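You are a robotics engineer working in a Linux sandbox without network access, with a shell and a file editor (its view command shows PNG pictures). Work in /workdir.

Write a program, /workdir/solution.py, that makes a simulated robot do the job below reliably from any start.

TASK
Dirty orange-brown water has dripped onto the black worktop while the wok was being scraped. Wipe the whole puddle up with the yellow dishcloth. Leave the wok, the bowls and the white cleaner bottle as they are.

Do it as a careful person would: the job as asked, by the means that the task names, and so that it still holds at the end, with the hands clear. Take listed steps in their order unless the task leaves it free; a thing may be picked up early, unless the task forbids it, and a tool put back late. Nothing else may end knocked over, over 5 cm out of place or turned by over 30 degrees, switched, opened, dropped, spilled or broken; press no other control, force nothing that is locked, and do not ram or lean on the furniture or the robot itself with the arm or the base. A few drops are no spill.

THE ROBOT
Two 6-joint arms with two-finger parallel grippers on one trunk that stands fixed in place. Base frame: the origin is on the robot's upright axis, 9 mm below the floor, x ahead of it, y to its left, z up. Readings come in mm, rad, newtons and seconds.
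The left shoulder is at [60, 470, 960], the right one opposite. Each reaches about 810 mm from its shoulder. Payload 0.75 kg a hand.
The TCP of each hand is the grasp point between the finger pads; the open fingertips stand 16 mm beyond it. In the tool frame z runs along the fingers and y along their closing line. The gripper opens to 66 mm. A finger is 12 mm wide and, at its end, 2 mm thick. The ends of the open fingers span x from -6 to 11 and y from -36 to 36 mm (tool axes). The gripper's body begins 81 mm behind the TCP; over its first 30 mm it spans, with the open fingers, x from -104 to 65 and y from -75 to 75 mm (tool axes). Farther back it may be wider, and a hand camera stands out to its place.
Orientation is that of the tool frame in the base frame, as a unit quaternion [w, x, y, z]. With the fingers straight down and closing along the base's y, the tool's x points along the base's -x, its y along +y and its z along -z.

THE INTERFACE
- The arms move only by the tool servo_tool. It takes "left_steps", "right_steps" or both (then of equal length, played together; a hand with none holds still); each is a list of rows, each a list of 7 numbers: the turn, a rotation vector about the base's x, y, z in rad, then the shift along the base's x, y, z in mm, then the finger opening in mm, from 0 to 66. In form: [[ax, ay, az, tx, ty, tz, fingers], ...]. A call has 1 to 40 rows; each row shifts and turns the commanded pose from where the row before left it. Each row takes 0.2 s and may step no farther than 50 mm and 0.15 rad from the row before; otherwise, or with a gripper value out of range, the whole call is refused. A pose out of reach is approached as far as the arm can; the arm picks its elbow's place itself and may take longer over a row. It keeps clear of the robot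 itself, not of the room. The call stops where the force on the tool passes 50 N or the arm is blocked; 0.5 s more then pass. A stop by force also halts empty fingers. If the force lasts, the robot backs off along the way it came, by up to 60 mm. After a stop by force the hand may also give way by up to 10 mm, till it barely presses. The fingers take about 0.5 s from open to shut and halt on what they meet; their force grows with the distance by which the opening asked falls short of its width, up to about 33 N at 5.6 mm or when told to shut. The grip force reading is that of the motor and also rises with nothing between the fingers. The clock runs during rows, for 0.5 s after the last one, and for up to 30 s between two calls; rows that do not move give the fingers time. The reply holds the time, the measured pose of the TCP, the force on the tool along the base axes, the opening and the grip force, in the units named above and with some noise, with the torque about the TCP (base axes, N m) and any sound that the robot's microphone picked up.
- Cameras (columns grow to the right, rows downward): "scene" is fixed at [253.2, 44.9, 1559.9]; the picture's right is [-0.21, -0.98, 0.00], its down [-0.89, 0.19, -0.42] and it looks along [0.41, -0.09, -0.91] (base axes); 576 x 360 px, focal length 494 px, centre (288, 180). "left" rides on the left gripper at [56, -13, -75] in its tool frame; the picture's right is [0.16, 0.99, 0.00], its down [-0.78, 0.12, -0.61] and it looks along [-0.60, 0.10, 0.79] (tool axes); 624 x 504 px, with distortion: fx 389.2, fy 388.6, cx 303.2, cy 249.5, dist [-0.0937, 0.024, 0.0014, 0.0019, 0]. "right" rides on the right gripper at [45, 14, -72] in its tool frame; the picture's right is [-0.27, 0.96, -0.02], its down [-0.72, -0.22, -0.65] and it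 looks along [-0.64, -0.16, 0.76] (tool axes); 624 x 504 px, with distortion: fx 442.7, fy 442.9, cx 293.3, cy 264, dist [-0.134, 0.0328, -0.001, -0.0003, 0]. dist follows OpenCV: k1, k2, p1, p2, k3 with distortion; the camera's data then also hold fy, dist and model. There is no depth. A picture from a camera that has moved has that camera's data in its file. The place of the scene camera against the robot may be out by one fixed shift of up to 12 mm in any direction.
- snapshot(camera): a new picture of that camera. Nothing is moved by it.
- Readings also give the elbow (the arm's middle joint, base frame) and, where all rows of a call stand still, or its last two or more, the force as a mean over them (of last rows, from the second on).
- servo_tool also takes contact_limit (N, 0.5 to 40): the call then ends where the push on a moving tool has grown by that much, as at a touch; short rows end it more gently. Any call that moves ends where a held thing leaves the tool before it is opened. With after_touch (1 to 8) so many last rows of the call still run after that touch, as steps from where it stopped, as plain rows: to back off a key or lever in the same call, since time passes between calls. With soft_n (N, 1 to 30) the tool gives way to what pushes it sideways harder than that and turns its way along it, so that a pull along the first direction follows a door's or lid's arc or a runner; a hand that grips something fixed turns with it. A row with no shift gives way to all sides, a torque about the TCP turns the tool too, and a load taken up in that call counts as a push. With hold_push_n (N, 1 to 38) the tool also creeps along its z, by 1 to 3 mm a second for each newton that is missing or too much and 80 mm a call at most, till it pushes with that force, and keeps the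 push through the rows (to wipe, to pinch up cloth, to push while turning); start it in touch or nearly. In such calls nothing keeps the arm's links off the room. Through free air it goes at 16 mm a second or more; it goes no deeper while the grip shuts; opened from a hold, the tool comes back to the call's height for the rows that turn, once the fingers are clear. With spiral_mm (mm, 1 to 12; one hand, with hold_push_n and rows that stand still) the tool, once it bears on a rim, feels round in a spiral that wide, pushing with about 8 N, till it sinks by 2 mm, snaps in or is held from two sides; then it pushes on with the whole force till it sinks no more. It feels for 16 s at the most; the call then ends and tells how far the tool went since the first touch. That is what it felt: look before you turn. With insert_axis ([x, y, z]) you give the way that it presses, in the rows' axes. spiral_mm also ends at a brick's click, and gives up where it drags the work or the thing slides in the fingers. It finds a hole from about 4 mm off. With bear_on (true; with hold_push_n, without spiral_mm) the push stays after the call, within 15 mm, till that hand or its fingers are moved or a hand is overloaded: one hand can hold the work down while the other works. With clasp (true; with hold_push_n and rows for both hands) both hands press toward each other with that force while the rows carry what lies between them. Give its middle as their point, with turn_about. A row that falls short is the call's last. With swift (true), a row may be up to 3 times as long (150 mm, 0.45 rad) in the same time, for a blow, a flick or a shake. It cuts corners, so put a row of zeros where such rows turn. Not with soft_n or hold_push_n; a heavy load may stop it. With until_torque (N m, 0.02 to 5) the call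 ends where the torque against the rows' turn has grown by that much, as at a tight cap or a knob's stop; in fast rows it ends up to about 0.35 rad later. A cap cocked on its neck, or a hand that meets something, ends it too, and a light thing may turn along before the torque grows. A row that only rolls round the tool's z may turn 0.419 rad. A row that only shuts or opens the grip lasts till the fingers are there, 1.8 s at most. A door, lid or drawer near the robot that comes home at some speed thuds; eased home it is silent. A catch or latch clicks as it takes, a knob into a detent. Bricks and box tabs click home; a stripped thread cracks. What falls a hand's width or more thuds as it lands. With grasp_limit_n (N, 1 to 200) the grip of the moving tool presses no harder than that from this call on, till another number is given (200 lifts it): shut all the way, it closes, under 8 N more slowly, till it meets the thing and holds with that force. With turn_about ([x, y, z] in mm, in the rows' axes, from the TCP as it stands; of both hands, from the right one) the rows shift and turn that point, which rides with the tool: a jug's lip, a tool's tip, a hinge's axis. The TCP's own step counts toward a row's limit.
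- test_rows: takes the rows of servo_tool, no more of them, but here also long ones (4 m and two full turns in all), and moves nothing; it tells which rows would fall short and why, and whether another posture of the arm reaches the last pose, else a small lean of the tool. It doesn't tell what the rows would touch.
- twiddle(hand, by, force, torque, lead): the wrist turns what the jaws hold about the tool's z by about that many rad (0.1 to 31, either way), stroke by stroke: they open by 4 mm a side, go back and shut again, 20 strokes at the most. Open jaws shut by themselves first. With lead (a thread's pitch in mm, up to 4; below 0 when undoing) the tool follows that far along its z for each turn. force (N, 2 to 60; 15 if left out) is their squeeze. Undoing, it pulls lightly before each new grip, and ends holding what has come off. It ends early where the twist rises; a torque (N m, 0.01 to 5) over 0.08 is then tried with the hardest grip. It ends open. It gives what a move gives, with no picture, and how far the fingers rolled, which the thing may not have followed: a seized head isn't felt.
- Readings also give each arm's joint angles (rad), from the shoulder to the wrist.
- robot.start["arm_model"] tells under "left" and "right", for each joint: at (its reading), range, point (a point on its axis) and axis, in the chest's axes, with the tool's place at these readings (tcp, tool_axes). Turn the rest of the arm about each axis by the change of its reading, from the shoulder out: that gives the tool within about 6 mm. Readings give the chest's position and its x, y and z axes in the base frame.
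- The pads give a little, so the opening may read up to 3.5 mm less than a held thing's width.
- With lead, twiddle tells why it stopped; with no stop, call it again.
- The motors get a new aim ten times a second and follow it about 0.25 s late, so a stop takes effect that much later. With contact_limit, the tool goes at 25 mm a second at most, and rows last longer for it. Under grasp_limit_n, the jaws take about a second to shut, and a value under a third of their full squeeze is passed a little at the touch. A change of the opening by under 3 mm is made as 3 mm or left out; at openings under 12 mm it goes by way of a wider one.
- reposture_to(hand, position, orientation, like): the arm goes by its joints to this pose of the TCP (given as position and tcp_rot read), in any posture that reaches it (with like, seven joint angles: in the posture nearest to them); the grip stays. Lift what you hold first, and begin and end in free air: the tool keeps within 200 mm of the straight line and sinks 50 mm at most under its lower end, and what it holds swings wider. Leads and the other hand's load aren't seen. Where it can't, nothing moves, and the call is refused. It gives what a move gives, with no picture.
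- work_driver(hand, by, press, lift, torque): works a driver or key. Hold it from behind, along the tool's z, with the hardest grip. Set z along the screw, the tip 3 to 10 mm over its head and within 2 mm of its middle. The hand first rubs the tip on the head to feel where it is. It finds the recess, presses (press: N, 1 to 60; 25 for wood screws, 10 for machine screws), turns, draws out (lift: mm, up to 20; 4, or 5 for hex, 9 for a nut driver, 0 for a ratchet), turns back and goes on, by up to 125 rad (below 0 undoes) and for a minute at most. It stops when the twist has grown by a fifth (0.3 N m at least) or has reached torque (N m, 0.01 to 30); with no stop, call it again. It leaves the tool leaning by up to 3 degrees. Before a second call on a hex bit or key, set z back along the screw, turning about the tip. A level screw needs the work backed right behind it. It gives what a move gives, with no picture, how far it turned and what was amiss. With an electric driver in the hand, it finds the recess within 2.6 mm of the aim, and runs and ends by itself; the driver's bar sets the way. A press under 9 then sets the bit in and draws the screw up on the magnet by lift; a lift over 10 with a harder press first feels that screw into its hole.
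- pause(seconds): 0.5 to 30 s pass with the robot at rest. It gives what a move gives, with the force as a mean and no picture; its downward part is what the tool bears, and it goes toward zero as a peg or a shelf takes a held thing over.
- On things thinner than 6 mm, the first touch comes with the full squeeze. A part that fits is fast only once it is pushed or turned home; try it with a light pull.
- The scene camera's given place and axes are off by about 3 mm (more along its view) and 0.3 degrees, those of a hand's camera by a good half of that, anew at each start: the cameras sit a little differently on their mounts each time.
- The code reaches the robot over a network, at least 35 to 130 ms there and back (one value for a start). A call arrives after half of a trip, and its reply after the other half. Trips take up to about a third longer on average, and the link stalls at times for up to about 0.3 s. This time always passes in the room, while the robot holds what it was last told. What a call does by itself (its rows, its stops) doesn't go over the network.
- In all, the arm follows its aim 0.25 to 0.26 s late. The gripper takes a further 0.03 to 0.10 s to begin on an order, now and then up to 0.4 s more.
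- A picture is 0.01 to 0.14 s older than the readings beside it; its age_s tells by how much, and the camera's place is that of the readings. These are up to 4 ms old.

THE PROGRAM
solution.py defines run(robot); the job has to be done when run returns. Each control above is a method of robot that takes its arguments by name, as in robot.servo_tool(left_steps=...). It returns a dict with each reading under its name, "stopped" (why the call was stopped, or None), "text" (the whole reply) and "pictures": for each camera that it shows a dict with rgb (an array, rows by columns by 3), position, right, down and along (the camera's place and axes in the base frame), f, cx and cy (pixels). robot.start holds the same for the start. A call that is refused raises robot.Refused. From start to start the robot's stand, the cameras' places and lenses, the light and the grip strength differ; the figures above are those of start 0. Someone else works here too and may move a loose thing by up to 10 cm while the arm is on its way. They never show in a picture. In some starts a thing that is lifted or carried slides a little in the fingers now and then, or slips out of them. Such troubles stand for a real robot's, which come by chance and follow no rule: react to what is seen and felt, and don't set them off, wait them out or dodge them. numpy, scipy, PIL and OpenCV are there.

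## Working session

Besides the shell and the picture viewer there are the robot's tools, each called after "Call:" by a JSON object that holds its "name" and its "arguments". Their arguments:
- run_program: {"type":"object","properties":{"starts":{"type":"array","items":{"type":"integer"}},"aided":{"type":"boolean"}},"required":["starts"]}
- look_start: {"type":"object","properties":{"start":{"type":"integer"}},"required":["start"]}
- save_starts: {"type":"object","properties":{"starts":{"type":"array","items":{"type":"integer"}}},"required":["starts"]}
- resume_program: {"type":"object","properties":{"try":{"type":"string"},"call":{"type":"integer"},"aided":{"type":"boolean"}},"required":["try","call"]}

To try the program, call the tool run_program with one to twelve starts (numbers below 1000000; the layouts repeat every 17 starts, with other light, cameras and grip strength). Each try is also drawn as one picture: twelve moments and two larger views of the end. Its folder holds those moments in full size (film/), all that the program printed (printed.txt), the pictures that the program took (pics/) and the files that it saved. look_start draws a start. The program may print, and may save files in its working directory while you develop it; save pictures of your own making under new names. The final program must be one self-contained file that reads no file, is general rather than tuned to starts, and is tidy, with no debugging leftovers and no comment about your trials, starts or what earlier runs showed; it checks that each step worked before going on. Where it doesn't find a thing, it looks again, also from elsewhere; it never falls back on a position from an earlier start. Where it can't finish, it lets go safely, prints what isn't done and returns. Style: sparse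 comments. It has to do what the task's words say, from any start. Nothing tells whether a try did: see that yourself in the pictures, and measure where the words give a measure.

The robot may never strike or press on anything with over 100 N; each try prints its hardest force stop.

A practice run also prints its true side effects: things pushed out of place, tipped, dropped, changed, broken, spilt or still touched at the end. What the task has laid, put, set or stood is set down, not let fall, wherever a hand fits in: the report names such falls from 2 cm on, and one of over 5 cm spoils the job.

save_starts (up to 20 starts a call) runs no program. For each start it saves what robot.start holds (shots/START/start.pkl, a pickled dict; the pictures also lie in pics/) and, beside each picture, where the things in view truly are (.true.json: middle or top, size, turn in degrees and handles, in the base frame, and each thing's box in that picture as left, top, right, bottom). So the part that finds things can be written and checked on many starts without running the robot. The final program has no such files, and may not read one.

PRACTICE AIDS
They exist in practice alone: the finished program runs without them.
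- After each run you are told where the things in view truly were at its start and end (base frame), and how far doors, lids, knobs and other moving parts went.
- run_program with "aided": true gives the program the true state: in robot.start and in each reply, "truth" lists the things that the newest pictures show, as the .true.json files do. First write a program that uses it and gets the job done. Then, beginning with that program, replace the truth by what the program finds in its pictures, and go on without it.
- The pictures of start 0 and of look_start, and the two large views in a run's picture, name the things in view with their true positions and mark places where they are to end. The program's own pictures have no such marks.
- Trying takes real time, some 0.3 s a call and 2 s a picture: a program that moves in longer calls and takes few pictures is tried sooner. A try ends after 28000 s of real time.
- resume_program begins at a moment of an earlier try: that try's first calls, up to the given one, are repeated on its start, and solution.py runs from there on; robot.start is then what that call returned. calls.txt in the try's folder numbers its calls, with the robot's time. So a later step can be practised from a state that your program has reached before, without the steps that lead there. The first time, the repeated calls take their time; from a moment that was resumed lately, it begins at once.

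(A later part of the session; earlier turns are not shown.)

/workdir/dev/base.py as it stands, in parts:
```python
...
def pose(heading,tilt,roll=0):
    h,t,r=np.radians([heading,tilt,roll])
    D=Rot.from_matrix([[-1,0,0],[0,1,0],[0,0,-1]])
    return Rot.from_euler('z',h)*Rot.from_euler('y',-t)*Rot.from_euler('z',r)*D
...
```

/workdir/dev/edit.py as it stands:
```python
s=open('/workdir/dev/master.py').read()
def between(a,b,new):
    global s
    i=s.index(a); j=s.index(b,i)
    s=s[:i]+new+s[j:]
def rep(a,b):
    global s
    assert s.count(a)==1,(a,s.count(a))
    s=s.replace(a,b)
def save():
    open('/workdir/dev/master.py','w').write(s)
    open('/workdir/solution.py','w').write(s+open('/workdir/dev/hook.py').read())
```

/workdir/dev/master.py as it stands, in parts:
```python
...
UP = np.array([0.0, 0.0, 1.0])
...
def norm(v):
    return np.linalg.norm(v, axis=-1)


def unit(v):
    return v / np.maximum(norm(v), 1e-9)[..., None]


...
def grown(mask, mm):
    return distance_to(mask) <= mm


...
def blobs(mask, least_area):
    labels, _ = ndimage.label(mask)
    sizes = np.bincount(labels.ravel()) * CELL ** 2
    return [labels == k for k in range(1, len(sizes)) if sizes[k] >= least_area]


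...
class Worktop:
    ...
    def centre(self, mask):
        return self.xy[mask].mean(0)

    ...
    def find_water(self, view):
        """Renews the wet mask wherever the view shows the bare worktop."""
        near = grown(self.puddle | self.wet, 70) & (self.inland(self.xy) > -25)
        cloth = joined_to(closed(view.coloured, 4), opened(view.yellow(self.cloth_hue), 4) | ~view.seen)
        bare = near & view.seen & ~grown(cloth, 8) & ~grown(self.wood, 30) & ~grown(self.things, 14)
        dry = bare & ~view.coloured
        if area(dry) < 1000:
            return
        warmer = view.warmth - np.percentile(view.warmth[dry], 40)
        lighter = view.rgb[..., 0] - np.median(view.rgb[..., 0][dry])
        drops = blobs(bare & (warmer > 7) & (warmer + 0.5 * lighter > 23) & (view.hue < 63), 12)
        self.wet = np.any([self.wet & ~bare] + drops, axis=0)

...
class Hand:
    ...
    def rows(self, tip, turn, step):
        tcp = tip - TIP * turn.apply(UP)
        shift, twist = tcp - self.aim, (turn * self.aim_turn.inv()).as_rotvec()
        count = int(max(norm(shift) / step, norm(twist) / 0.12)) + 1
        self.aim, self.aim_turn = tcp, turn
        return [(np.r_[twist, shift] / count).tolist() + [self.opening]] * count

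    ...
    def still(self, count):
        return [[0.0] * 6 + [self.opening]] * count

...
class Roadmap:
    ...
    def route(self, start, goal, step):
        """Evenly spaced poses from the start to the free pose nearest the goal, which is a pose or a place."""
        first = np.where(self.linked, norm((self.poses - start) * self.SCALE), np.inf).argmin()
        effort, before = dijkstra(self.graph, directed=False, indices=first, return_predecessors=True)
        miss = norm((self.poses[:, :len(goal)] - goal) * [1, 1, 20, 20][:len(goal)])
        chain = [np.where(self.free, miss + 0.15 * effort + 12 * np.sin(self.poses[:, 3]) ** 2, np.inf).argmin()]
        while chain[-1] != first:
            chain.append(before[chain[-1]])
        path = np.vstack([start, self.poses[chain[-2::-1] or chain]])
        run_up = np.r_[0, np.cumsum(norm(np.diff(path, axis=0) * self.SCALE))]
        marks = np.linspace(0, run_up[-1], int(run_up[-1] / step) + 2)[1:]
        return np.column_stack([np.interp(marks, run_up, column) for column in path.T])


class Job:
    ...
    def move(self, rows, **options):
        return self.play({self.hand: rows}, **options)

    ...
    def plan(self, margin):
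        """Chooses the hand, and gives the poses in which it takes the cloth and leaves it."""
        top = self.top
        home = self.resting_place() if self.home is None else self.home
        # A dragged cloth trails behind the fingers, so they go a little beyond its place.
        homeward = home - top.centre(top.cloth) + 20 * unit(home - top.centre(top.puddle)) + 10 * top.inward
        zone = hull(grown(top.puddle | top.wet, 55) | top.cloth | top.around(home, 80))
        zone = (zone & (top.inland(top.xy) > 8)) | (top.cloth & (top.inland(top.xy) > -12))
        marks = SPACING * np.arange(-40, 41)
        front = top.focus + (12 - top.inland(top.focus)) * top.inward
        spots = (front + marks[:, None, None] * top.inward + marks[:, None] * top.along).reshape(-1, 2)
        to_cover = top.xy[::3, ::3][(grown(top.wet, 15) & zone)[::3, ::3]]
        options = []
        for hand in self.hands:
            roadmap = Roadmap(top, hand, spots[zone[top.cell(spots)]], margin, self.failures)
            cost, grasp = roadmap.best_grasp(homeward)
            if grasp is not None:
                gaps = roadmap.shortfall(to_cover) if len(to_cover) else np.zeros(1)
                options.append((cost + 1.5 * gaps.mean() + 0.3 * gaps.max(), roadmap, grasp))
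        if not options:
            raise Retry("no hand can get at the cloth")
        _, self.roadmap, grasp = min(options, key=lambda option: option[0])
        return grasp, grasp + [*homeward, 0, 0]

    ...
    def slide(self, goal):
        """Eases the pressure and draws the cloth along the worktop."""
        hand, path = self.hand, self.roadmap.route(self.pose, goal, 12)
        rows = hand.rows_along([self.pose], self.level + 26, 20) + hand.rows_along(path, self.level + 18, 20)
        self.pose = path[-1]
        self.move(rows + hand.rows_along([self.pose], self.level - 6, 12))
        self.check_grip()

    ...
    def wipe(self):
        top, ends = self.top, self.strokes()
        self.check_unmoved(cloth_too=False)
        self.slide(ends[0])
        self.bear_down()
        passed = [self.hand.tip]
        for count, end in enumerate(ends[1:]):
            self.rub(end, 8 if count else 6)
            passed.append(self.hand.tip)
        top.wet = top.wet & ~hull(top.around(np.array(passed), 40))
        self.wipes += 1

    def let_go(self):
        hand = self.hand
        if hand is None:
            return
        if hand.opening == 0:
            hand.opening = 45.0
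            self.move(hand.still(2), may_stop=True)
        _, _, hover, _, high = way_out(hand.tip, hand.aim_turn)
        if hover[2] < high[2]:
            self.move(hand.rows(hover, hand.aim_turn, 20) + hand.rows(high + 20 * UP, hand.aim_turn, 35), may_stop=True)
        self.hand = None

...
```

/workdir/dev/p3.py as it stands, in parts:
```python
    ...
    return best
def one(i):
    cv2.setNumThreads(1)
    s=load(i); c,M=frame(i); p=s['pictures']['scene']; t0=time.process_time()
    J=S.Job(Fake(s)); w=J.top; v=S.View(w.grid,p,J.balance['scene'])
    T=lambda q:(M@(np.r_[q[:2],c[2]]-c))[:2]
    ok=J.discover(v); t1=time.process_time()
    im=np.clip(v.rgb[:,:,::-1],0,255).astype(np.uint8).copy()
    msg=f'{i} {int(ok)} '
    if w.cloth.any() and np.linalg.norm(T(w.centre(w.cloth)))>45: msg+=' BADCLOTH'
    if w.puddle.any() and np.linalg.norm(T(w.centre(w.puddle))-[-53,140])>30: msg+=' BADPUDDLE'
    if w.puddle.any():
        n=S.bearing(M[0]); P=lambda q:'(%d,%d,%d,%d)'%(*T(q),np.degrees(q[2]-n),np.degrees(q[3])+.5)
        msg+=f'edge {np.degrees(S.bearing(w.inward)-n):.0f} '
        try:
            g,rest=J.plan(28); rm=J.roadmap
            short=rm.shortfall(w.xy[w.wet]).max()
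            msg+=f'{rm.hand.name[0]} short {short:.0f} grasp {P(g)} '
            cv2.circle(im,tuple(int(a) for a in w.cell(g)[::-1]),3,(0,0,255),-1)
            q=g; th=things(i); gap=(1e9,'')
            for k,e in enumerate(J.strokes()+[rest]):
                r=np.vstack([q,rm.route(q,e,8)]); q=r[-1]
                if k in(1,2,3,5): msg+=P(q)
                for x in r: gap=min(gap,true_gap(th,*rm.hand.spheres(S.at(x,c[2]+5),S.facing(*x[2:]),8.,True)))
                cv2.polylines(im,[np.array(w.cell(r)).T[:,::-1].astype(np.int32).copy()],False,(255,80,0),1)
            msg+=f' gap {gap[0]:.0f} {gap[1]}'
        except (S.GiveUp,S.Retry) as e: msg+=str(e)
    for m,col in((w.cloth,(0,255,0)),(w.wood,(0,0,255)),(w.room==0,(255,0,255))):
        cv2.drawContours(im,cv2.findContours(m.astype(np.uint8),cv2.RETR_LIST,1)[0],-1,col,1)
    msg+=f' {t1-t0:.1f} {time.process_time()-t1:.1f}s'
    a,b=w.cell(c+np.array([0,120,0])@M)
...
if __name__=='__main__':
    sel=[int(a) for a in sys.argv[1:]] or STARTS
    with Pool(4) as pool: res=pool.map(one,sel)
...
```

View /workdir/dev/sheet.png

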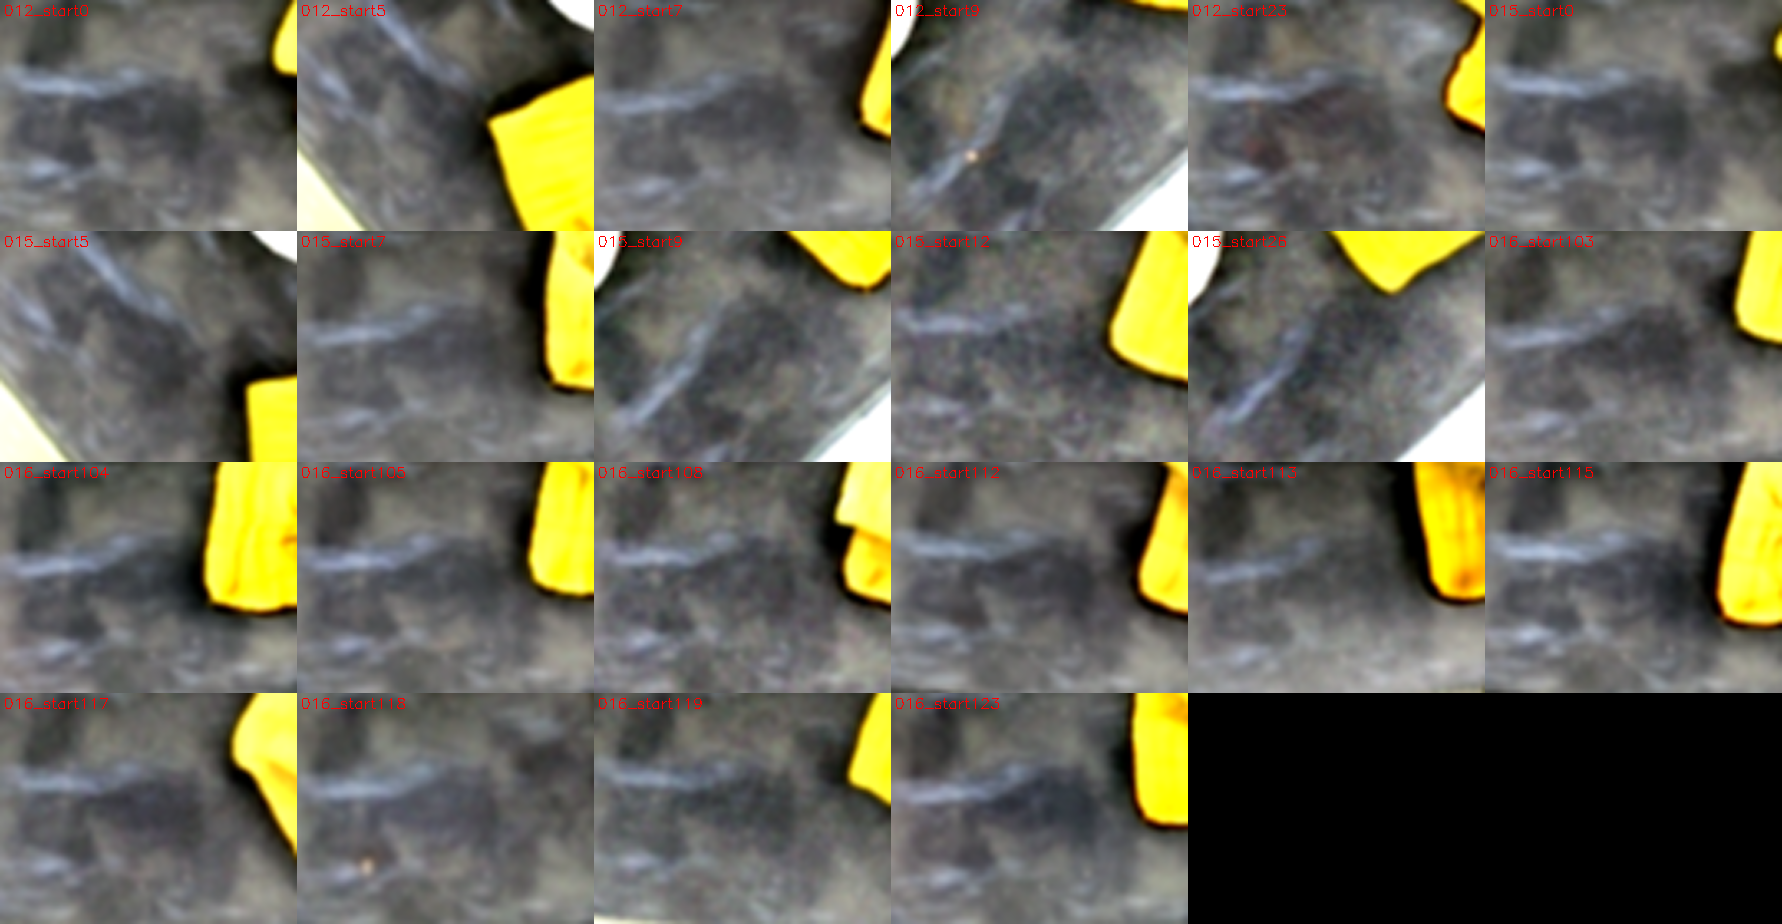

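```bash
cd /workdir/dev && cp master.py solution_v4.py && python3 - <<'E'
from edit import *
rep('''        drops = blobs(bare & (warmer > 7) & (warmer + 0.5 * lighter > 23) & (view.hue < 63), 12)
''','''        reddish = bare & (warmer > 6.5) & (view.rgb[..., 0] > view.rgb[..., 1])
        drops = blobs(reddish & (warmer + 0.5 * lighter > np.where(grown(self.puddle, 6), 16, 23)), 8)
''')
rep('''[1, 1, 20, 20][:len(goal)]''','''[1, 1, 60, 20][:len(goal)]''')
rep('''        # A dragged cloth trails behind the fingers, so they go a little beyond its place.
        homeward = home - top.centre(top.cloth) + 20 * unit(home - top.centre(top.puddle)) + 10 * top.inward
''','''        # The cloth goes back a little short of its place, so that it doesn't push the wok by the handle.
        gap = home - top.centre(top.cloth)
        homeward = unit(gap) * max(norm(gap) - 20, 0) + 8 * top.inward
''')
rep('''        self.slide(ends[0])
''','''        # The heading is kept, so that the cloth doesn't swing round the wok's handle as it comes out.
        self.slide(np.r_[ends[0], self.pose[2]])
''')
rep('''            hand.opening = 45.0
            self.move(hand.still(2), may_stop=True)
''','''            eased = hand.rows(hand.tip + 16 * UP, hand.aim_turn, 15)
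            hand.opening = 45.0
            self.move(eased + hand.still(2), may_stop=True)
''')
rep('''"""Evenly spaced poses from the start to the free pose nearest the goal, which is a pose or a place."""''','''"""Evenly spaced poses from the start to the free pose nearest the goal, whose angles may be left out."""''')
save()
E
sed -i 's/for k,e in enumerate(J.strokes()+\[rest\]):/for k,e in enumerate([np.r_[J.strokes()[0],g[2]]]+J.strokes()[1:]+[rest]):/; s/if k in(1,2,3,5)/if k in(0,1,5,8)/' p3.py; python3 p3.py $(seq 0 33)
```

```text
0 1 edge 1 r short 84 grasp (-43,-15,12,29) (-45,64,24,43)(-75,113,48,43)(-75,113,48,43)(-33,-15,12,43) gap 93 rose-pattern 0.2 0.4s
1 1 edge 0 r short 12 grasp (-46,0,1,43) (-56,59,1,36)(-57,219,49,43)(-87,219,49,36)(-46,0,1,43) gap 21 pot cleaner  0.2 0.8s
2 0 edge 4 r short 12 grasp (-11,19,90,15) (-53,56,90,15)(-65,226,78,43)(-95,224,54,43)(-1,19,90,15) gap -5 rose-pattern 0.2 0.8s
3 1 edge 1 r short 14 grasp (-44,-10,17,29) (-45,79,17,36)(-57,219,65,43)(-77,228,65,43)(-34,-10,17,36) gap 30 rose-pattern 0.2 0.7s
4 1 edge 1 l short 13 grasp (-47,-8,-7,36) (-48,61,-7,29)(-60,211,52,43)(-80,221,16,43)(-47,-8,-7,36) gap 34 rose-pattern 0.2 0.7s
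5 1 edge 0 r short 13 grasp (-52,-15,26,22) (-63,74,14,29)(-54,234,14,29)(-84,233,2,22)(-52,-25,26,22) gap 60 pot cleaner  0.2 0.6s
6 1 edge -0 r short 16 grasp (-38,-16,19,36) (-48,63,19,43)(-47,223,31,36)(-77,223,31,29)(-38,-16,19,36) gap 30 rose-pattern 0.2 0.9s
7 1 edge 1 l short 12 grasp (-45,-3,-3,43) (-56,66,-3,29)(-59,236,32,43)(-89,235,20,36)(-45,-3,-3,43) gap 29 pot cleaner  0.2 0.8s
8 1 edge 0 r short 16 grasp (-37,-15,13,36) (-47,64,13,43)(-49,234,37,29)(-79,224,49,22)(-37,-15,13,43) gap 30 rose-pattern 0.2 0.9s
9 1 edge 3 l short 14 grasp (-43,0,-3,43) (-46,70,-3,36)(-53,220,44,43)(-83,228,56,43)(-43,0,-3,43) gap 27 rose-pattern 0.2 0.9s
10 1 edge 1 r short 13 grasp (-45,-10,5,43) (-55,58,5,43)(-58,218,17,29)(-88,218,29,22)(-45,-10,5,43) gap 32 rose-pattern 0.2 0.9s
11 1 edge -0 l short 13 grasp (-57,-11,-11,36) (-57,58,-11,29)(-57,228,-11,22)(-87,228,-35,15)(-57,-11,-11,43) gap 1 pot cleaner  0.2 0.6s
12 1 edge 2 r short 13 grasp (-38,0,9,43) (-50,69,9,43)(-56,229,93,43)(-86,228,81,43)(-38,0,9,43) gap -21 rose-pattern 0.2 1.0s
13 1 edge 0 r short 12 grasp (-46,-25,18,29) (-56,54,18,36)(-56,214,30,29)(-86,214,42,22)(-46,-25,18,29) gap 7 rose-pattern 0.2 1.0s
14 1 edge -1 l short 13 grasp (-42,-11,1,43) (-51,58,1,36)(-48,218,1,43)(-78,218,-10,36)(-42,-11,1,43) gap 41 rose-pattern 0.2 0.8s
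15 1 edge 1 r short 12 grasp (-44,-21,18,36) (-55,57,18,43)(-68,207,42,43)(-88,217,90,43)(-44,-21,18,43) gap 33 rose-pattern 0.2 0.8s
16 1 edge 1 l short 15 grasp (-43,-7,1,43) (-54,62,1,29)(-56,222,1,29)(-86,222,-46,15)(-43,-7,1,43) gap -9 pot cleaner  0.2 0.8s
17 1 edge 2 r short 78 grasp (-44,-20,12,29) (-56,58,12,43)(-78,118,48,43)(-78,118,48,43)(-34,-20,12,43) gap 97 rose-pattern 0.2 0.4s
18 0  BADCLOTHedge 0 r short 13 grasp (29,27,36,22) (-50,67,36,22)(-50,217,48,43)(-80,227,48,43)(39,27,36,29) gap 22 plain rice b 0.2 0.6s
19 1 edge 3 l short 13 grasp (-40,6,-5,43) (-44,76,-5,36)(-54,245,42,43)(-83,234,30,36)(-40,6,-5,43) gap 8 rose-pattern 0.2 0.9s
20 1 edge 0 r short 12 grasp (-41,-9,5,36) (-52,60,5,29)(-53,210,53,43)(-83,220,53,43)(-41,-9,5,36) gap 34 rose-pattern 0.2 0.8s
21 1 edge 0 l short 13 grasp (-9,38,-17,43) (-39,57,-17,29)(-40,227,-5,22)(-80,227,-17,15)(-19,58,-17,43) gap -21 pot cleaner  0.2 0.7s
22 1 edge 1 r short 12 grasp (-45,-7,27,29) (-56,81,15,29)(-48,242,27,29)(-78,241,3,22)(-44,-17,27,29) gap 60 pot cleaner  0.2 0.6s
23 1 edge 0 r short 13 grasp (-57,-9,8,36) (-57,60,8,36)(-58,220,44,22)(-88,220,44,22)(-57,-9,8,36) gap 19 rose-pattern 0.2 0.9s
24 1 edge 0 l short 12 grasp (-40,-5,-3,43) (-50,64,-3,29)(-51,234,-3,15)(-81,234,-15,15)(-40,-5,-3,43) gap -21 pot cleaner  0.2 0.9s
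25 1 edge -0 r short 12 grasp (-46,-10,1,43) (-55,59,1,43)(-55,229,25,29)(-85,230,49,22)(-46,-20,1,43) gap 35 rose-pattern 0.2 0.9s
26 1 edge -1 l short 13 grasp (-47,-10,18,29) (-56,69,18,43)(-44,209,18,43)(-74,210,18,29)(-37,-10,18,43) gap 17 pot cleaner  0.2 0.8s
27 1 edge 1 r short 12 grasp (-50,-10,6,43) (-61,59,6,36)(-63,219,18,29)(-93,219,30,22)(-50,-10,6,43) gap 43 rose-pattern 0.2 1.0s
28 1 edge 0 l short 13 grasp (-47,2,-9,36) (-47,72,-9,29)(-48,242,-9,22)(-78,242,-33,15)(-47,2,-9,43) gap -3 pot cleaner  0.2 0.6s
29 1 edge 1 r short 13 grasp (-43,-23,19,29) (-44,66,19,43)(-47,226,43,29)(-77,226,31,29)(-33,-22,19,36) gap -7 pot cleaner  0.2 0.9s
30 1 edge -0 r short 17 grasp (-41,-6,6,36) (-50,63,6,36)(-50,223,30,43)(-80,223,30,29)(-41,-6,6,36) gap 32 pot cleaner  0.2 1.0s
31 1 edge 1 l short 13 grasp (-44,-7,1,43) (-54,62,1,36)(-56,222,1,43)(-86,221,-10,36)(-54,2,1,36) gap 53 rose-pattern 0.2 0.8s
32 1 edge 0 r short 13 grasp (-51,-12,18,29) (-52,67,18,43)(-52,227,42,29)(-82,226,42,29)(-51,-12,18,29) gap -11 pot cleaner  0.2 0.8s
33 0  0.1 0.0s
```

```bash
cd /workdir/dev && sed -e "s|def one(i):|def one(run):\n    import glob; i=int(run.split('start')[1]); pics=sorted(glob.glob(run+'/pics/*_scene.png'))|" -e "s|s=load(i); c,M=frame(i); p=s\['pictures'\]\['scene'\]|s=load(i%17); c,M=frame(i); p=s['pictures']['scene']=loadpic(pics[1])|" -e "s|sel=\[int(a) for a in sys.argv\[1:\]\] or STARTS|import glob; sel=[r for a in sys.argv[1:] for r in sorted(glob.glob(f'/workdir/runs/{a}*'))]|" p3.py > p4.py && python3 p4.py 015 016
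```

```text
0 1 edge 1 r short 84 grasp (-43,-15,12,29) (-45,64,24,43)(-75,113,48,43)(-75,113,48,43)(-33,-15,12,43) gap 93 rose-pattern 0.2 0.3s
12 1 edge 1 r short 13 grasp (-41,0,-2,43) (-52,69,-2,36)(-55,219,45,43)(-85,228,81,43)(-41,0,-2,43) gap 24 pot cleaner  0.2 1.0s
26 1 edge 1 l short 13 grasp (-51,-9,19,29) (-52,70,19,43)(-54,220,43,43)(-84,220,31,43)(-41,-9,19,43) gap 38 rose-pattern 0.2 0.9s
33 0  0.1 0.0s
5 1 edge 0 r short 13 grasp (-52,-15,26,22) (-63,64,14,29)(-54,234,14,29)(-84,233,2,22)(-52,-25,26,22) gap 60 pot cleaner  0.2 0.6s
7 1 edge 1 l short 12 grasp (-46,-3,-3,43) (-57,66,-3,36)(-59,226,32,36)(-89,225,32,29)(-46,-3,-3,43) gap 26 pot cleaner  0.2 0.9s
9 1 edge 5 l short 13 grasp (-45,0,8,36) (-41,80,8,43)(-53,219,44,43)(-84,227,44,43)(-45,0,8,36) gap 27 rose-pattern 0.2 0.8s
103 1 edge -0 r short 14 grasp (-39,-16,13,36) (-49,63,13,43)(-49,193,49,43)(-79,203,25,43)(-39,-16,13,36) gap 45 pot cleaner  0.2 0.8s
104 1 edge 5 r short 14 grasp (-54,-17,18,29) (-61,62,18,43)(-64,222,42,43)(-94,230,54,43)(-44,-16,18,43) gap 37 rose-pattern 0.2 0.9s
105 1 edge 1 r short 17 grasp (-39,-16,17,36) (-50,62,17,43)(-53,212,53,43)(-84,222,53,43)(-39,-16,17,36) gap 36 rose-pattern 0.2 0.8s
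108 1 edge 2 r short 13 grasp (-46,-19,19,29) (-48,70,19,43)(-52,220,31,29)(-82,219,43,22)(-36,-19,19,43) gap 29 rose-pattern 0.2 0.9s
112 1 edge 0 r short 13 grasp (-41,-17,17,36) (-51,62,17,43)(-52,222,17,29)(-82,222,29,22)(-41,-17,17,36) gap 37 rose-pattern 0.2 0.9s
113 0 edge 0 l short 13 grasp (-48,-10,-10,36) (-48,69,-10,29)(-48,219,37,43)(-78,219,25,36)(-48,-10,-10,36) gap 34 rose-pattern 0.2 0.6s
115 1 edge 1 r short 14 grasp (-35,-20,18,36) (-46,59,18,43)(-49,229,30,43)(-79,228,30,36)(-35,-20,18,43) gap 30 rose-pattern 0.2 0.9s
116 0  0.1 0.0s
117 1 edge 1 r short 13 grasp (-48,-18,18,29) (-50,61,18,43)(-64,200,42,43)(-84,210,78,43)(-38,-18,18,43) gap 31 rose-pattern 0.2 0.8s
118 1 edge 0 l short 15 grasp (-50,-13,-10,43) (-50,56,-10,36)(-51,226,37,29)(-81,226,37,22)(-50,-13,-10,43) gap 28 rose-pattern 0.2 0.7s
119 1 edge 1 r short 78 grasp (-51,-13,25,29) (-54,76,25,43)(-85,125,49,43)(-85,125,49,43)(-41,-13,25,43) gap 99 rose-pattern 0.2 0.3s
123 1 edge 1 l short 12 grasp (-54,-1,-6,36) (-55,68,-6,29)(-67,218,29,43)(-87,228,5,43)(-54,-1,-6,36) gap 41 rose-pattern 0.2 0.7s
```

Call:
{"name": "run_program", "arguments": {"starts": [108,26,118,116,119,33,124,125,126,127,128,131]}}

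```text
start 108: the program ran to its end; ended at 60 s after 26 calls; force stops 0; side effects: none; picture: runs/021_start108/film.png
truly, at the start (base frame, mm): yellow dishcloth middle [410.0, -129.0, 762.0], its own corners [[306.0, -133.0, 755.0], [384.0, -220.0, 758.0], [517.0, -142.0, 758.0], [430.0, -37.0, 755.0]], 73% lying open; pot cleaner nozzle cap middle [363.0, 231.0, 931.0], turned -142.0 degrees; rose-pattern rice bowl middle [485.0, 27.0, 848.0], turned 48.0 degrees; rose-pattern rice bowl middle [485.0, 27.0, 831.0], turned 168.0 degrees; pot cleaner bottle middle [363.0, 231.0, 840.0], turned -142.0 degrees; rose-pattern rice bowl middle [485.0, 27.0, 814.0], turned -102.0 degrees; rose-pattern rice bowl middle [485.0, 27.0, 797.0], turned 168.0 degrees; rose-pattern rice bowl middle [485.0, 27.0, 780.0], turned 138.0 degrees; plain rice bowl middle [572.0, -53.0, 875.0], turned 28.0 degrees; plain rice bowl middle [572.0, -53.0, 856.0], turned -122.0 degrees; plain rice bowl middle [572.0, -53.0, 838.0], turned 28.0 degrees; plain rice bowl middle [572.0, -53.0, 819.0], turned 88.0 degrees; glass bowl middle [621.0, 65.0, 848.0], turned 58.0 degrees; white soup bowl middle [564.0, 249.0, 852.0], turned 80.0 degrees; glass bowl middle [621.0, 65.0, 831.0], turned 178.0 degrees; plain rice bowl middle [572.0, -53.0, 801.0], turned 88.0 degrees
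truly, at the end (base frame, mm): yellow dishcloth middle [397.0, -117.0, 767.0], its own corners [[317.0, -168.0, 756.0], [374.0, -171.0, 758.0], [489.0, -123.0, 756.0], [362.0, -40.0, 755.0]], 49% lying open; pot cleaner nozzle cap middle [363.0, 231.0, 931.0], turned -142.0 degrees; pot cleaner bottle middle [363.0, 231.0, 840.0], turned -142.0 degrees; tap spout middle [636.0, -508.0, 1024.0], turned to 0.0 degrees (shut 0.0, open 45.0); white soup bowl middle [564.0, 249.0, 852.0], turned 80.0 degrees; white soup bowl middle [564.0, 249.0, 835.0], turned -160.0 degrees; white soup bowl middle [564.0, 249.0, 818.0], turned -70.0 degrees; dish soap pump middle [583.0, -735.0, 958.0], slid to -0.0 (shut 0.0, open 13.0); white soup bowl middle [564.0, 249.0, 801.0], turned -160.0 degrees; white soup bowl middle [564.0, 249.0, 784.0], turned 170.0 degrees; white serving bowl middle [564.0, 662.0, 871.0], turned -92.0 degrees; white serving bowl middle [564.0, 662.0, 853.0], turned -92.0 degrees; spray bottle middle [380.0, -835.0, 887.0], turned -130.0 degrees
truly, parts that move: tap spout turns from 0 (shut) to 45 (open) degrees: 0 at the start, 0 to 0 on the way, 0 at the end; spray bottle trigger turns from 0 (shut) to 20 (open) degrees: -0 at the start, -0 to -0 on the way, -0 at the end; dish soap pump slides from 0 (shut) to 13 (open) mm: -0 at the start, -0 to -0 on the way, -0 at the end
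The puddle is wiped up.

start 26: the program ran to its end; ended at 61 s after 26 calls; force stops 0; side effects: none; picture: runs/021_start26/film.png
truly, at the start (base frame, mm): yellow dishcloth middle [519.0, 423.0, 768.0], its own corners [[446.0, 349.0, 762.0], [563.0, 340.0, 765.0], [605.0, 488.0, 765.0], [470.0, 504.0, 762.0]], 73% lying open; pot cleaner nozzle cap middle [251.0, 618.0, 938.0], turned -13.0 degrees; rose-pattern rice bowl middle [451.0, 601.0, 855.0], turned 106.0 degrees; rose-pattern rice bowl middle [451.0, 601.0, 838.0], turned -134.0 degrees; rose-pattern rice bowl middle [451.0, 601.0, 821.0], turned -44.0 degrees; pot cleaner bottle middle [251.0, 618.0, 847.0], turned -13.0 degrees; rose-pattern rice bowl middle [451.0, 601.0, 804.0], turned -134.0 degrees; plain rice bowl middle [583.0, 591.0, 881.0], turned 72.0 degrees; rose-pattern rice bowl middle [451.0, 601.0, 787.0], turned -164.0 degrees; plain rice bowl middle [583.0, 591.0, 863.0], turned -78.0 degrees; plain rice bowl middle [583.0, 591.0, 844.0], turned 72.0 degrees; plain rice bowl middle [583.0, 591.0, 826.0], turned 132.0 degrees; plain rice bowl middle [583.0, 591.0, 807.0], turned 132.0 degrees; plain rice bowl middle [583.0, 591.0, 789.0], turned 102.0 degrees; glass bowl middle [537.0, 710.0, 855.0], turned 102.0 degrees; glass bowl middle [537.0, 710.0, 838.0], turned -138.0 degrees
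truly, at the end (base frame, mm): yellow dishcloth middle [506.0, 424.0, 774.0], its own corners [[461.0, 351.0, 768.0], [546.0, 349.0, 765.0], [579.0, 502.0, 762.0], [420.0, 462.0, 762.0]], 65% lying open; pot cleaner nozzle cap middle [251.0, 618.0, 938.0], turned -13.0 degrees; pot cleaner bottle middle [251.0, 618.0, 847.0], turned -13.0 degrees
The puddle is wiped up.

start 118: the program ran to its end; ended at 66 s after 30 calls; force stops 0; side effects: none; picture: runs/021_start118/film.png
truly, at the start (base frame, mm): yellow dishcloth middle [486.0, -39.0, 766.0], its own corners [[382.0, -46.0, 759.0], [463.0, -130.0, 762.0], [593.0, -48.0, 762.0], [503.0, 54.0, 759.0]], 73% lying open; pot cleaner nozzle cap middle [440.0, 327.0, 935.0], turned -111.0 degrees; pot cleaner bottle middle [440.0, 327.0, 844.0], turned -111.0 degrees; rose-pattern rice bowl middle [553.0, 122.0, 852.0], turned 64.0 degrees; rose-pattern rice bowl middle [553.0, 122.0, 835.0], turned -176.0 degrees; rose-pattern rice bowl middle [553.0, 122.0, 818.0], turned -86.0 degrees; rose-pattern rice bowl middle [553.0, 122.0, 801.0], turned -176.0 degrees; rose-pattern rice bowl middle [553.0, 122.0, 784.0], turned 154.0 degrees; plain rice bowl middle [645.0, 43.0, 879.0], turned 30.0 degrees; white soup bowl middle [636.0, 347.0, 856.0], turned 6.0 degrees; plain rice bowl middle [645.0, 43.0, 860.0], turned -120.0 degrees; white soup bowl middle [636.0, 347.0, 839.0], turned 126.0 degrees; plain rice bowl middle [645.0, 43.0, 842.0], turned 30.0 degrees; glass bowl middle [690.0, 163.0, 852.0], turned 60.0 degrees; white soup bowl middle [636.0, 347.0, 822.0], turned -144.0 degrees; glass bowl middle [690.0, 163.0, 835.0], turned -180.0 degrees
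truly, at the end (base frame, mm): yellow dishcloth middle [469.0, -25.0, 766.0], its own corners [[396.0, -74.0, 759.0], [459.0, -95.0, 762.0], [558.0, 16.0, 759.0], [442.0, 47.0, 759.0]], 52% lying open; pot cleaner nozzle cap middle [440.0, 327.0, 935.0], turned -111.0 degrees; pot cleaner bottle middle [440.0, 327.0, 844.0], turned -111.0 degrees; spray bottle trigger middle [436.0, -640.0, 982.0], turned to -0.0 degrees (shut 0.0, open 20.0); white soup bowl middle [636.0, 347.0, 856.0], turned 6.0 degrees; white soup bowl middle [636.0, 347.0, 839.0], turned 126.0 degrees; white soup bowl middle [636.0, 347.0, 822.0], turned -144.0 degrees; spray bottle middle [452.0, -673.0, 891.0], turned -65.0 degrees; white soup bowl middle [636.0, 347.0, 805.0], turned 126.0 degrees
truly, parts that move: spray bottle trigger turns from 0 (shut) to 20 (open) degrees: -0 at the start, -0 to -0 on the way, -0 at the end
The puddle is wiped up.

start 116: the program ran to its end; ended at 191 s after 88 calls; force stops 0; side effects: none; picture: runs/021_start116/film.png
truly, at the start (base frame, mm): yellow dishcloth middle [487.0, -32.0, 757.0], its own corners [[383.0, -41.0, 751.0], [467.0, -124.0, 754.0], [595.0, -39.0, 754.0], [503.0, 61.0, 751.0]], 73% lying open; pot cleaner nozzle cap middle [514.0, 271.0, 927.0], turned -105.0 degrees; rose-pattern rice bowl middle [558.0, 144.0, 844.0], turned 77.0 degrees; pot cleaner bottle middle [514.0, 271.0, 836.0], turned -105.0 degrees; rose-pattern rice bowl middle [558.0, 144.0, 827.0], turned -163.0 degrees; rose-pattern rice bowl middle [558.0, 144.0, 810.0], turned -73.0 degrees; rose-pattern rice bowl middle [558.0, 144.0, 793.0], turned -163.0 degrees; rose-pattern rice bowl middle [558.0, 144.0, 776.0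], turned 167.0 degrees; plain rice bowl middle [645.0, 53.0, 870.0], turned 31.0 degrees; plain rice bowl middle [645.0, 53.0, 852.0], turned -119.0 degrees; plain rice bowl middle [645.0, 53.0, 833.0], turned 31.0 degrees; black wok middle [561.0, -166.0, 695.0], turned 120.0 degrees; plain rice bowl middle [645.0, 53.0, 815.0], turned 91.0 degrees; glass bowl middle [688.0, 174.0, 844.0], turned 61.0 degrees; plain rice bowl middle [645.0, 53.0, 796.0], turned 91.0 degrees; white soup bowl middle [631.0, 361.0, 848.0], turned 101.0 degrees
truly, at the end (base frame, mm): yellow dishcloth middle [467.0, 15.0, 762.0], its own corners [[382.0, -14.0, 751.0], [455.0, -37.0, 751.0], [571.0, 44.0, 751.0], [418.0, 77.0, 751.0]], 57% lying open; pot cleaner nozzle cap middle [514.0, 271.0, 927.0], turned -105.0 degrees; rose-pattern rice bowl middle [558.0, 144.0, 844.0], turned 77.0 degrees; rose-pattern rice bowl middle [558.0, 144.0, 827.0], turned -163.0 degrees
truly, parts that move: tap spout turns from 0 (shut) to 45 (open) degrees: 0 at the start, 0 to 0 on the way, 0 at the end
Starting over: the cloth isn't in the fingers
The puddle is wiped up, but the cloth isn't back in its place.

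start 119: the program ran to its end; ended at 105 s after 49 calls; force stops 0; side effects: none; picture: runs/021_start119/film.png
truly, at the start (base frame, mm): yellow dishcloth middle [634.0, -82.0, 769.0], its own corners [[530.0, -76.0, 762.0], [600.0, -170.0, 765.0], [739.0, -104.0, 765.0], [662.0, 8.0, 762.0]], 73% lying open; pot cleaner nozzle cap middle [667.0, 281.0, 938.0], turned -134.0 degrees; pot cleaner bottle middle [667.0, 281.0, 847.0], turned -134.0 degrees; rose-pattern rice bowl middle [732.0, 72.0, 855.0], turned 53.0 degrees; rose-pattern rice bowl middle [732.0, 72.0, 838.0], turned 173.0 degrees; rose-pattern rice bowl middle [732.0, 72.0, 821.0], turned -97.0 degrees; rose-pattern rice bowl middle [732.0, 72.0, 804.0], turned 173.0 degrees; rose-pattern rice bowl middle [732.0, 72.0, 787.0], turned 143.0 degrees
truly, at the end (base frame, mm): yellow dishcloth middle [601.0, -48.0, 771.0], its own corners [[534.0, -62.0, 762.0], [592.0, -132.0, 766.0], [685.0, -6.0, 762.0], [621.0, 19.0, 762.0]], 45% lying open; pot cleaner nozzle cap middle [667.0, 281.0, 938.0], turned -134.0 degrees
truly, parts that move: right pan cupboard door turns from 0 (shut) to 88 (open) degrees: 0 at the start, 0 to 0 on the way, 0 at the end
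The puddle is wiped up.

start 33: the program ran to its end; ended at 77 s after 36 calls; force stops 0; side effects: none; picture: runs/021_start33/film.png
truly, at the start (base frame, mm): yellow dishcloth middle [486.0, -39.0, 766.0], its own corners [[382.0, -46.0, 759.0], [463.0, -130.0, 762.0], [593.0, -48.0, 762.0], [503.0, 54.0, 759.0]], 73% lying open; pot cleaner nozzle cap middle [440.0, 327.0, 935.0], turned -111.0 degrees; pot cleaner bottle middle [440.0, 327.0, 844.0], turned -111.0 degrees; rose-pattern rice bowl middle [553.0, 122.0, 852.0], turned 64.0 degrees; rose-pattern rice bowl middle [553.0, 122.0, 835.0], turned -176.0 degrees; rose-pattern rice bowl middle [553.0, 122.0, 818.0], turned -86.0 degrees; rose-pattern rice bowl middle [553.0, 122.0, 801.0], turned -176.0 degrees; rose-pattern rice bowl middle [553.0, 122.0, 784.0], turned 154.0 degrees; plain rice bowl middle [645.0, 43.0, 879.0], turned 30.0 degrees; plain rice bowl middle [645.0, 43.0, 860.0], turned -120.0 degrees; plain rice bowl middle [645.0, 43.0, 842.0], turned 30.0 degrees; plain rice bowl middle [645.0, 43.0, 823.0], turned 90.0 degrees; black wok middle [557.0, -174.0, 703.0], turned 119.0 degrees; plain rice bowl middle [645.0, 43.0, 805.0], turned 90.0 degrees; plain rice bowl middle [645.0, 43.0, 786.0], turned 60.0 degrees; white soup bowl middle [636.0, 347.0, 856.0], turned 6.0 degrees
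truly, at the end (base frame, mm): yellow dishcloth middle [474.0, -12.0, 767.0], its own corners [[390.0, -26.0, 769.0], [455.0, -29.0, 759.0], [577.0, 16.0, 759.0], [426.0, 49.0, 759.0]], 50% lying open; pot cleaner nozzle cap middle [440.0, 327.0, 935.0], turned -111.0 degrees; rose-pattern rice bowl middle [553.0, 122.0, 852.0], turned 64.0 degrees; rose-pattern rice bowl middle [553.0, 122.0, 835.0], turned -176.0 degrees; rose-pattern rice bowl middle [553.0, 122.0, 818.0], turned -86.0 degrees; rose-pattern rice bowl middle [553.0, 122.0, 801.0], turned -176.0 degrees; pot cleaner bottle middle [440.0, 327.0, 844.0], turned -111.0 degrees; plain rice bowl middle [645.0, 43.0, 879.0], turned 30.0 degrees; rose-pattern rice bowl middle [553.0, 122.0, 784.0], turned 154.0 degrees
truly, parts that move: spray bottle trigger turns from 0 (shut) to 20 (open) degrees: -0 at the start, -0 to -0 on the way, -0 at the end
The puddle is wiped up.

start 124: the program ran to its end; ended at 63 s after 25 calls; force stops 0; side effects: none; picture: runs/021_start124/film.png
truly, at the start (base frame, mm): yellow dishcloth middle [533.0, -787.0, 768.0], its own corners [[461.0, -712.0, 761.0], [449.0, -828.0, 764.0], [595.0, -875.0, 765.0], [616.0, -741.0, 761.0]], 73% lying open
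truly, at the end (base frame, mm): yellow dishcloth middle [524.0, -754.0, 769.0], its own corners [[459.0, -718.0, 762.0], [454.0, -815.0, 764.0], [539.0, -812.0, 766.0], [591.0, -687.0, 761.0]], 54% lying open
The puddle is wiped up.

start 125: the program ran to its end; ended at 65 s after 29 calls; force stops 0; side effects: none; picture: runs/021_start125/film.png
truly, at the start (base frame, mm): yellow dishcloth middle [410.0, -130.0, 762.0], its own corners [[306.0, -133.0, 755.0], [384.0, -220.0, 758.0], [517.0, -142.0, 758.0], [430.0, -37.0, 755.0]], 73% lying open; pot cleaner nozzle cap middle [363.0, 231.0, 931.0], turned -143.0 degrees; plain rice bowl middle [572.0, -53.0, 875.0], turned 28.0 degrees; plain rice bowl middle [572.0, -53.0, 856.0], turned -122.0 degrees; rose-pattern rice bowl middle [485.0, 27.0, 848.0], turned 48.0 degrees; pot cleaner bottle middle [363.0, 231.0, 840.0], turned -143.0 degrees; plain rice bowl middle [572.0, -53.0, 838.0], turned 28.0 degrees; rose-pattern rice bowl middle [485.0, 27.0, 831.0], turned 168.0 degrees; plain rice bowl middle [572.0, -53.0, 819.0], turned 88.0 degrees; rose-pattern rice bowl middle [485.0, 27.0, 814.0], turned -102.0 degrees; plain rice bowl middle [572.0, -53.0, 801.0], turned 88.0 degrees; tap spout middle [636.0, -508.0, 1024.0], turned to 0.0 degrees (shut 0.0, open 45.0); black wok middle [477.0, -267.0, 699.0], turned 117.0 degrees; rose-pattern rice bowl middle [485.0, 27.0, 797.0], turned 168.0 degrees; plain rice bowl middle [572.0, -53.0, 782.0], turned 58.0 degrees; red-pattern rice bowl middle [686.0, -99.0, 849.0], turned -92.0 degrees
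truly, at the end (base frame, mm): yellow dishcloth middle [388.0, -99.0, 763.0], its own corners [[312.0, -116.0, 755.0], [405.0, -191.0, 759.0], [479.0, -52.0, 755.0], [369.0, -14.0, 755.0]], 62% lying open; pot cleaner nozzle cap middle [363.0, 231.0, 931.0], turned -143.0 degrees; pot cleaner bottle middle [363.0, 231.0, 840.0], turned -143.0 degrees; tap spout middle [636.0, -508.0, 1024.0], turned to 0.0 degrees (shut 0.0, open 45.0); white soup bowl middle [564.0, 249.0, 852.0], turned 80.0 degrees; white soup bowl middle [564.0, 249.0, 835.0], turned -160.0 degrees; dish soap pump middle [583.0, -736.0, 958.0], slid to -0.0 (shut 0.0, open 13.0); white soup bowl middle [564.0, 249.0, 818.0], turned -70.0 degrees; white soup bowl middle [564.0, 249.0, 801.0], turned -160.0 degrees; white soup bowl middle [564.0, 249.0, 784.0], turned 170.0 degrees; spray bottle middle [380.0, -836.0, 887.0], turned -130.0 degrees
truly, parts that move: tap spout turns from 0 (shut) to 45 (open) degrees: 0 at the start, 0 to 0 on the way, 0 at the end; right pan cupboard door turns from 0 (shut) to 88 (open) degrees: 7.8 at the start, 7.8 to 7.8 on the way, 7.8 at the end; dish soap pump slides from 0 (shut) to 13 (open) mm: -0 at the start, -0 to -0 on the way, -0 at the end
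The puddle is wiped up.

start 126: the program ran to its end; ended at 62 s after 26 calls; force stops 0; side effects: none; picture: runs/021_start126/film.png
truly, at the start (base frame, mm): yellow dishcloth middle [465.0, -29.0, 759.0], its own corners [[362.0, -43.0, 752.0], [448.0, -122.0, 755.0], [573.0, -31.0, 755.0], [476.0, 65.0, 752.0]], 73% lying open; pot cleaner nozzle cap middle [389.0, 305.0, 928.0], turned -73.0 degrees; pot cleaner bottle middle [389.0, 305.0, 837.0], turned -73.0 degrees; rose-pattern rice bowl middle [533.0, 140.0, 845.0], turned 64.0 degrees; rose-pattern rice bowl middle [533.0, 140.0, 828.0], turned -176.0 degrees; rose-pattern rice bowl middle [533.0, 140.0, 811.0], turned -86.0 degrees; rose-pattern rice bowl middle [533.0, 140.0, 794.0], turned -176.0 degrees; rose-pattern rice bowl middle [533.0, 140.0, 777.0], turned 154.0 degrees; white soup bowl middle [574.0, 350.0, 849.0], turned 83.0 degrees; white soup bowl middle [574.0, 350.0, 832.0], turned -157.0 degrees; white soup bowl middle [574.0, 350.0, 815.0], turned -67.0 degrees; plain rice bowl middle [619.0, 62.0, 871.0], turned 34.0 degrees; white soup bowl middle [574.0, 350.0, 798.0], turned -157.0 degrees; plain rice bowl middle [619.0, 62.0, 853.0], turned -116.0 degrees; glass bowl middle [657.0, 185.0, 845.0], turned 64.0 degrees; white soup bowl middle [574.0, 350.0, 781.0], turned 173.0 degrees
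truly, at the end (base frame, mm): yellow dishcloth middle [446.0, -3.0, 760.0], its own corners [[366.0, -49.0, 760.0], [436.0, -32.0, 752.0], [552.0, 27.0, 752.0], [389.0, 64.0, 752.0]], 59% lying open; pot cleaner nozzle cap middle [389.0, 305.0, 928.0], turned -73.0 degrees; pot cleaner bottle middle [389.0, 305.0, 837.0], turned -73.0 degrees; white soup bowl middle [574.0, 350.0, 849.0], turned 83.0 degrees; white soup bowl middle [574.0, 350.0, 832.0], turned -157.0 degrees; white soup bowl middle [574.0, 350.0, 815.0], turned -67.0 degrees; white soup bowl middle [574.0, 350.0, 798.0], turned -157.0 degrees; white soup bowl middle [574.0, 350.0, 781.0], turned 173.0 degrees
The puddle is wiped up.

start 127: the program ran to its end; ended at 92 s after 41 calls; force stops 0; side effects: none; picture: runs/021_start127/film.png
truly, at the start (base frame, mm): yellow dishcloth middle [456.0, -136.0, 759.0], its own corners [[353.0, -144.0, 752.0], [434.0, -228.0, 755.0], [564.0, -145.0, 755.0], [474.0, -43.0, 752.0]], 73% lying open; pot cleaner nozzle cap middle [438.0, 255.0, 928.0], turned -119.0 degrees; pot cleaner bottle middle [438.0, 255.0, 837.0], turned -119.0 degrees; rose-pattern rice bowl middle [526.0, 43.0, 845.0], turned 38.0 degrees; rose-pattern rice bowl middle [526.0, 43.0, 828.0], turned 158.0 degrees; rose-pattern rice bowl middle [526.0, 43.0, 811.0], turned -112.0 degrees; rose-pattern rice bowl middle [526.0, 43.0, 794.0], turned 158.0 degrees; rose-pattern rice bowl middle [526.0, 43.0, 777.0], turned 128.0 degrees; plain rice bowl middle [616.0, -54.0, 872.0], turned 30.0 degrees; plain rice bowl middle [616.0, -54.0, 853.0], turned -120.0 degrees; plain rice bowl middle [616.0, -54.0, 835.0], turned 30.0 degrees; white soup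 bowl middle [612.0, 215.0, 849.0], turned 78.0 degrees; plain rice bowl middle [616.0, -54.0, 816.0], turned 90.0 degrees; white soup bowl middle [612.0, 215.0, 832.0], turned -162.0 degrees; white soup bowl middle [612.0, 215.0, 815.0], turned -72.0 degrees; plain rice bowl middle [616.0, -54.0, 798.0], turned 90.0 degrees
truly, at the end (base frame, mm): yellow dishcloth middle [452.0, -124.0, 762.0], its own corners [[353.0, -125.0, 752.0], [436.0, -213.0, 755.0], [555.0, -116.0, 752.0], [460.0, -34.0, 752.0]], 66% lying open; pot cleaner nozzle cap middle [438.0, 255.0, 928.0], turned -119.0 degrees; pot cleaner bottle middle [438.0, 255.0, 837.0], turned -119.0 degrees; tap spout middle [695.0, -507.0, 1021.0], turned to 0.0 degrees (shut 0.0, open 45.0); white soup bowl middle [612.0, 215.0, 849.0], turned 78.0 degrees; white soup bowl middle [612.0, 215.0, 832.0], turned -162.0 degrees
truly, parts that move: tap spout turns from 0 (shut) to 45 (open) degrees: 0 at the start, 0 to 0 on the way, 0 at the end
The puddle is wiped up.

start 128: the program ran to its end; ended at 83 s after 38 calls; force stops 0; side effects: none; picture: runs/021_start128/film.png
truly, at the start (base frame, mm): yellow dishcloth middle [519.0, 423.0, 768.0], its own corners [[446.0, 349.0, 762.0], [563.0, 340.0, 765.0], [605.0, 488.0, 765.0], [470.0, 504.0, 762.0]], 73% lying open; rose-pattern rice bowl middle [451.0, 600.0, 855.0], turned 106.0 degrees; pot cleaner bottle middle [251.0, 618.0, 847.0], turned -13.0 degrees; rose-pattern rice bowl middle [451.0, 600.0, 838.0], turned -134.0 degrees; rose-pattern rice bowl middle [451.0, 600.0, 821.0], turned -44.0 degrees; rose-pattern rice bowl middle [451.0, 600.0, 804.0], turned -134.0 degrees; rose-pattern rice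 bowl middle [451.0, 600.0, 787.0], turned -164.0 degrees; plain rice bowl middle [583.0, 590.0, 881.0], turned 72.0 degrees; plain rice bowl middle [583.0, 590.0, 863.0], turned -78.0 degrees; plain rice bowl middle [583.0, 590.0, 844.0], turned 72.0 degrees; plain rice bowl middle [583.0, 590.0, 826.0], turned 132.0 degrees; plain rice bowl middle [583.0, 590.0, 807.0], turned 132.0 degrees; plain rice bowl middle [583.0, 590.0, 789.0], turned 102.0 degrees; glass bowl middle [537.0, 710.0, 855.0], turned 102.0 degrees; glass bowl middle [537.0, 710.0, 838.0], turned -138.0 degrees; glass bowl middle [537.0, 710.0, 821.0], turned -48.0 degrees
truly, at the end (base frame, mm): yellow dishcloth middle [480.0, 450.0, 771.0], its own corners [[433.0, 372.0, 762.0], [503.0, 393.0, 766.0], [547.0, 540.0, 765.0], [490.0, 425.0, 761.0]], 48% lying open; pot cleaner nozzle cap middle [251.0, 618.0, 938.0], turned -13.0 degrees; pot cleaner bottle middle [251.0, 618.0, 847.0], turned -13.0 degrees
The puddle is wiped up.

start 131: the program ran to its end; ended at 58 s after 26 calls; force stops 0; side effects: none; picture: runs/021_start131/film.png
truly, at the start (base frame, mm): yellow dishcloth middle [421.0, -114.0, 761.0], its own corners [[316.0, -116.0, 755.0], [394.0, -204.0, 758.0], [528.0, -128.0, 758.0], [443.0, -22.0, 755.0]], 73% lying open; pot cleaner nozzle cap middle [376.0, 196.0, 931.0], turned -55.0 degrees; pot cleaner bottle middle [376.0, 196.0, 840.0], turned -55.0 degrees; rose-pattern rice bowl middle [507.0, 46.0, 848.0], turned 57.0 degrees; rose-pattern rice bowl middle [507.0, 46.0, 831.0], turned 177.0 degrees; rose-pattern rice bowl middle [507.0, 46.0, 814.0], turned -93.0 degrees; rose-pattern rice bowl middle [507.0, 46.0, 797.0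], turned 177.0 degrees; rose-pattern rice bowl middle [507.0, 46.0, 780.0], turned 147.0 degrees; plain rice bowl middle [584.0, -41.0, 874.0], turned 27.0 degrees; tap spout middle [640.0, -496.0, 1024.0], turned to 0.0 degrees (shut 0.0, open 45.0); plain rice bowl middle [584.0, -41.0, 856.0], turned -123.0 degrees; plain rice bowl middle [584.0, -41.0, 837.0], turned 27.0 degrees; plain rice bowl middle [584.0, -41.0, 819.0], turned 87.0 degrees; white soup bowl middle [573.0, 263.0, 852.0], turned 49.0 degrees; black wok middle [485.0, -253.0, 699.0], turned 116.0 degrees; glass bowl middle [635.0, 77.0, 848.0], turned 57.0 degrees
truly, at the end (base frame, mm): yellow dishcloth middle [399.0, -105.0, 764.0], its own corners [[342.0, -158.0, 755.0], [413.0, -171.0, 760.0], [467.0, -39.0, 755.0], [430.0, -117.0, 754.0]], 43% lying open; pot cleaner nozzle cap middle [376.0, 196.0, 931.0], turned -55.0 degrees; pot cleaner bottle middle [376.0, 196.0, 840.0], turned -55.0 degrees; spray bottle trigger middle [475.0, -745.0, 977.0], turned to -0.0 degrees (shut 0.0, open 20.0); tap spout middle [640.0, -496.0, 1024.0], turned to 0.0 degrees (shut 0.0, open 45.0); white soup bowl middle [573.0, 263.0, 852.0], turned 49.0 degrees; white soup bowl middle [573.0, 263.0, 835.0], turned 169.0 degrees; white soup bowl middle [573.0, 263.0, 818.0], turned -101.0 degrees; spray bottle middle [466.0, -781.0, 887.0], turned -104.0 degrees; white soup bowl middle [573.0, 263.0, 801.0], turned 169.0 degrees; white soup bowl middle [573.0, 263.0, 784.0], turned 139.0 degrees
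truly, parts that move: tap spout turns from 0 (shut) to 45 (open) degrees: 0 at the start, 0 to 0 on the way, 0 at the end; spray bottle trigger turns from 0 (shut) to 20 (open) degrees: -0 at the start, -0 to -0 on the way, -0 at the end
The puddle is wiped up.
```

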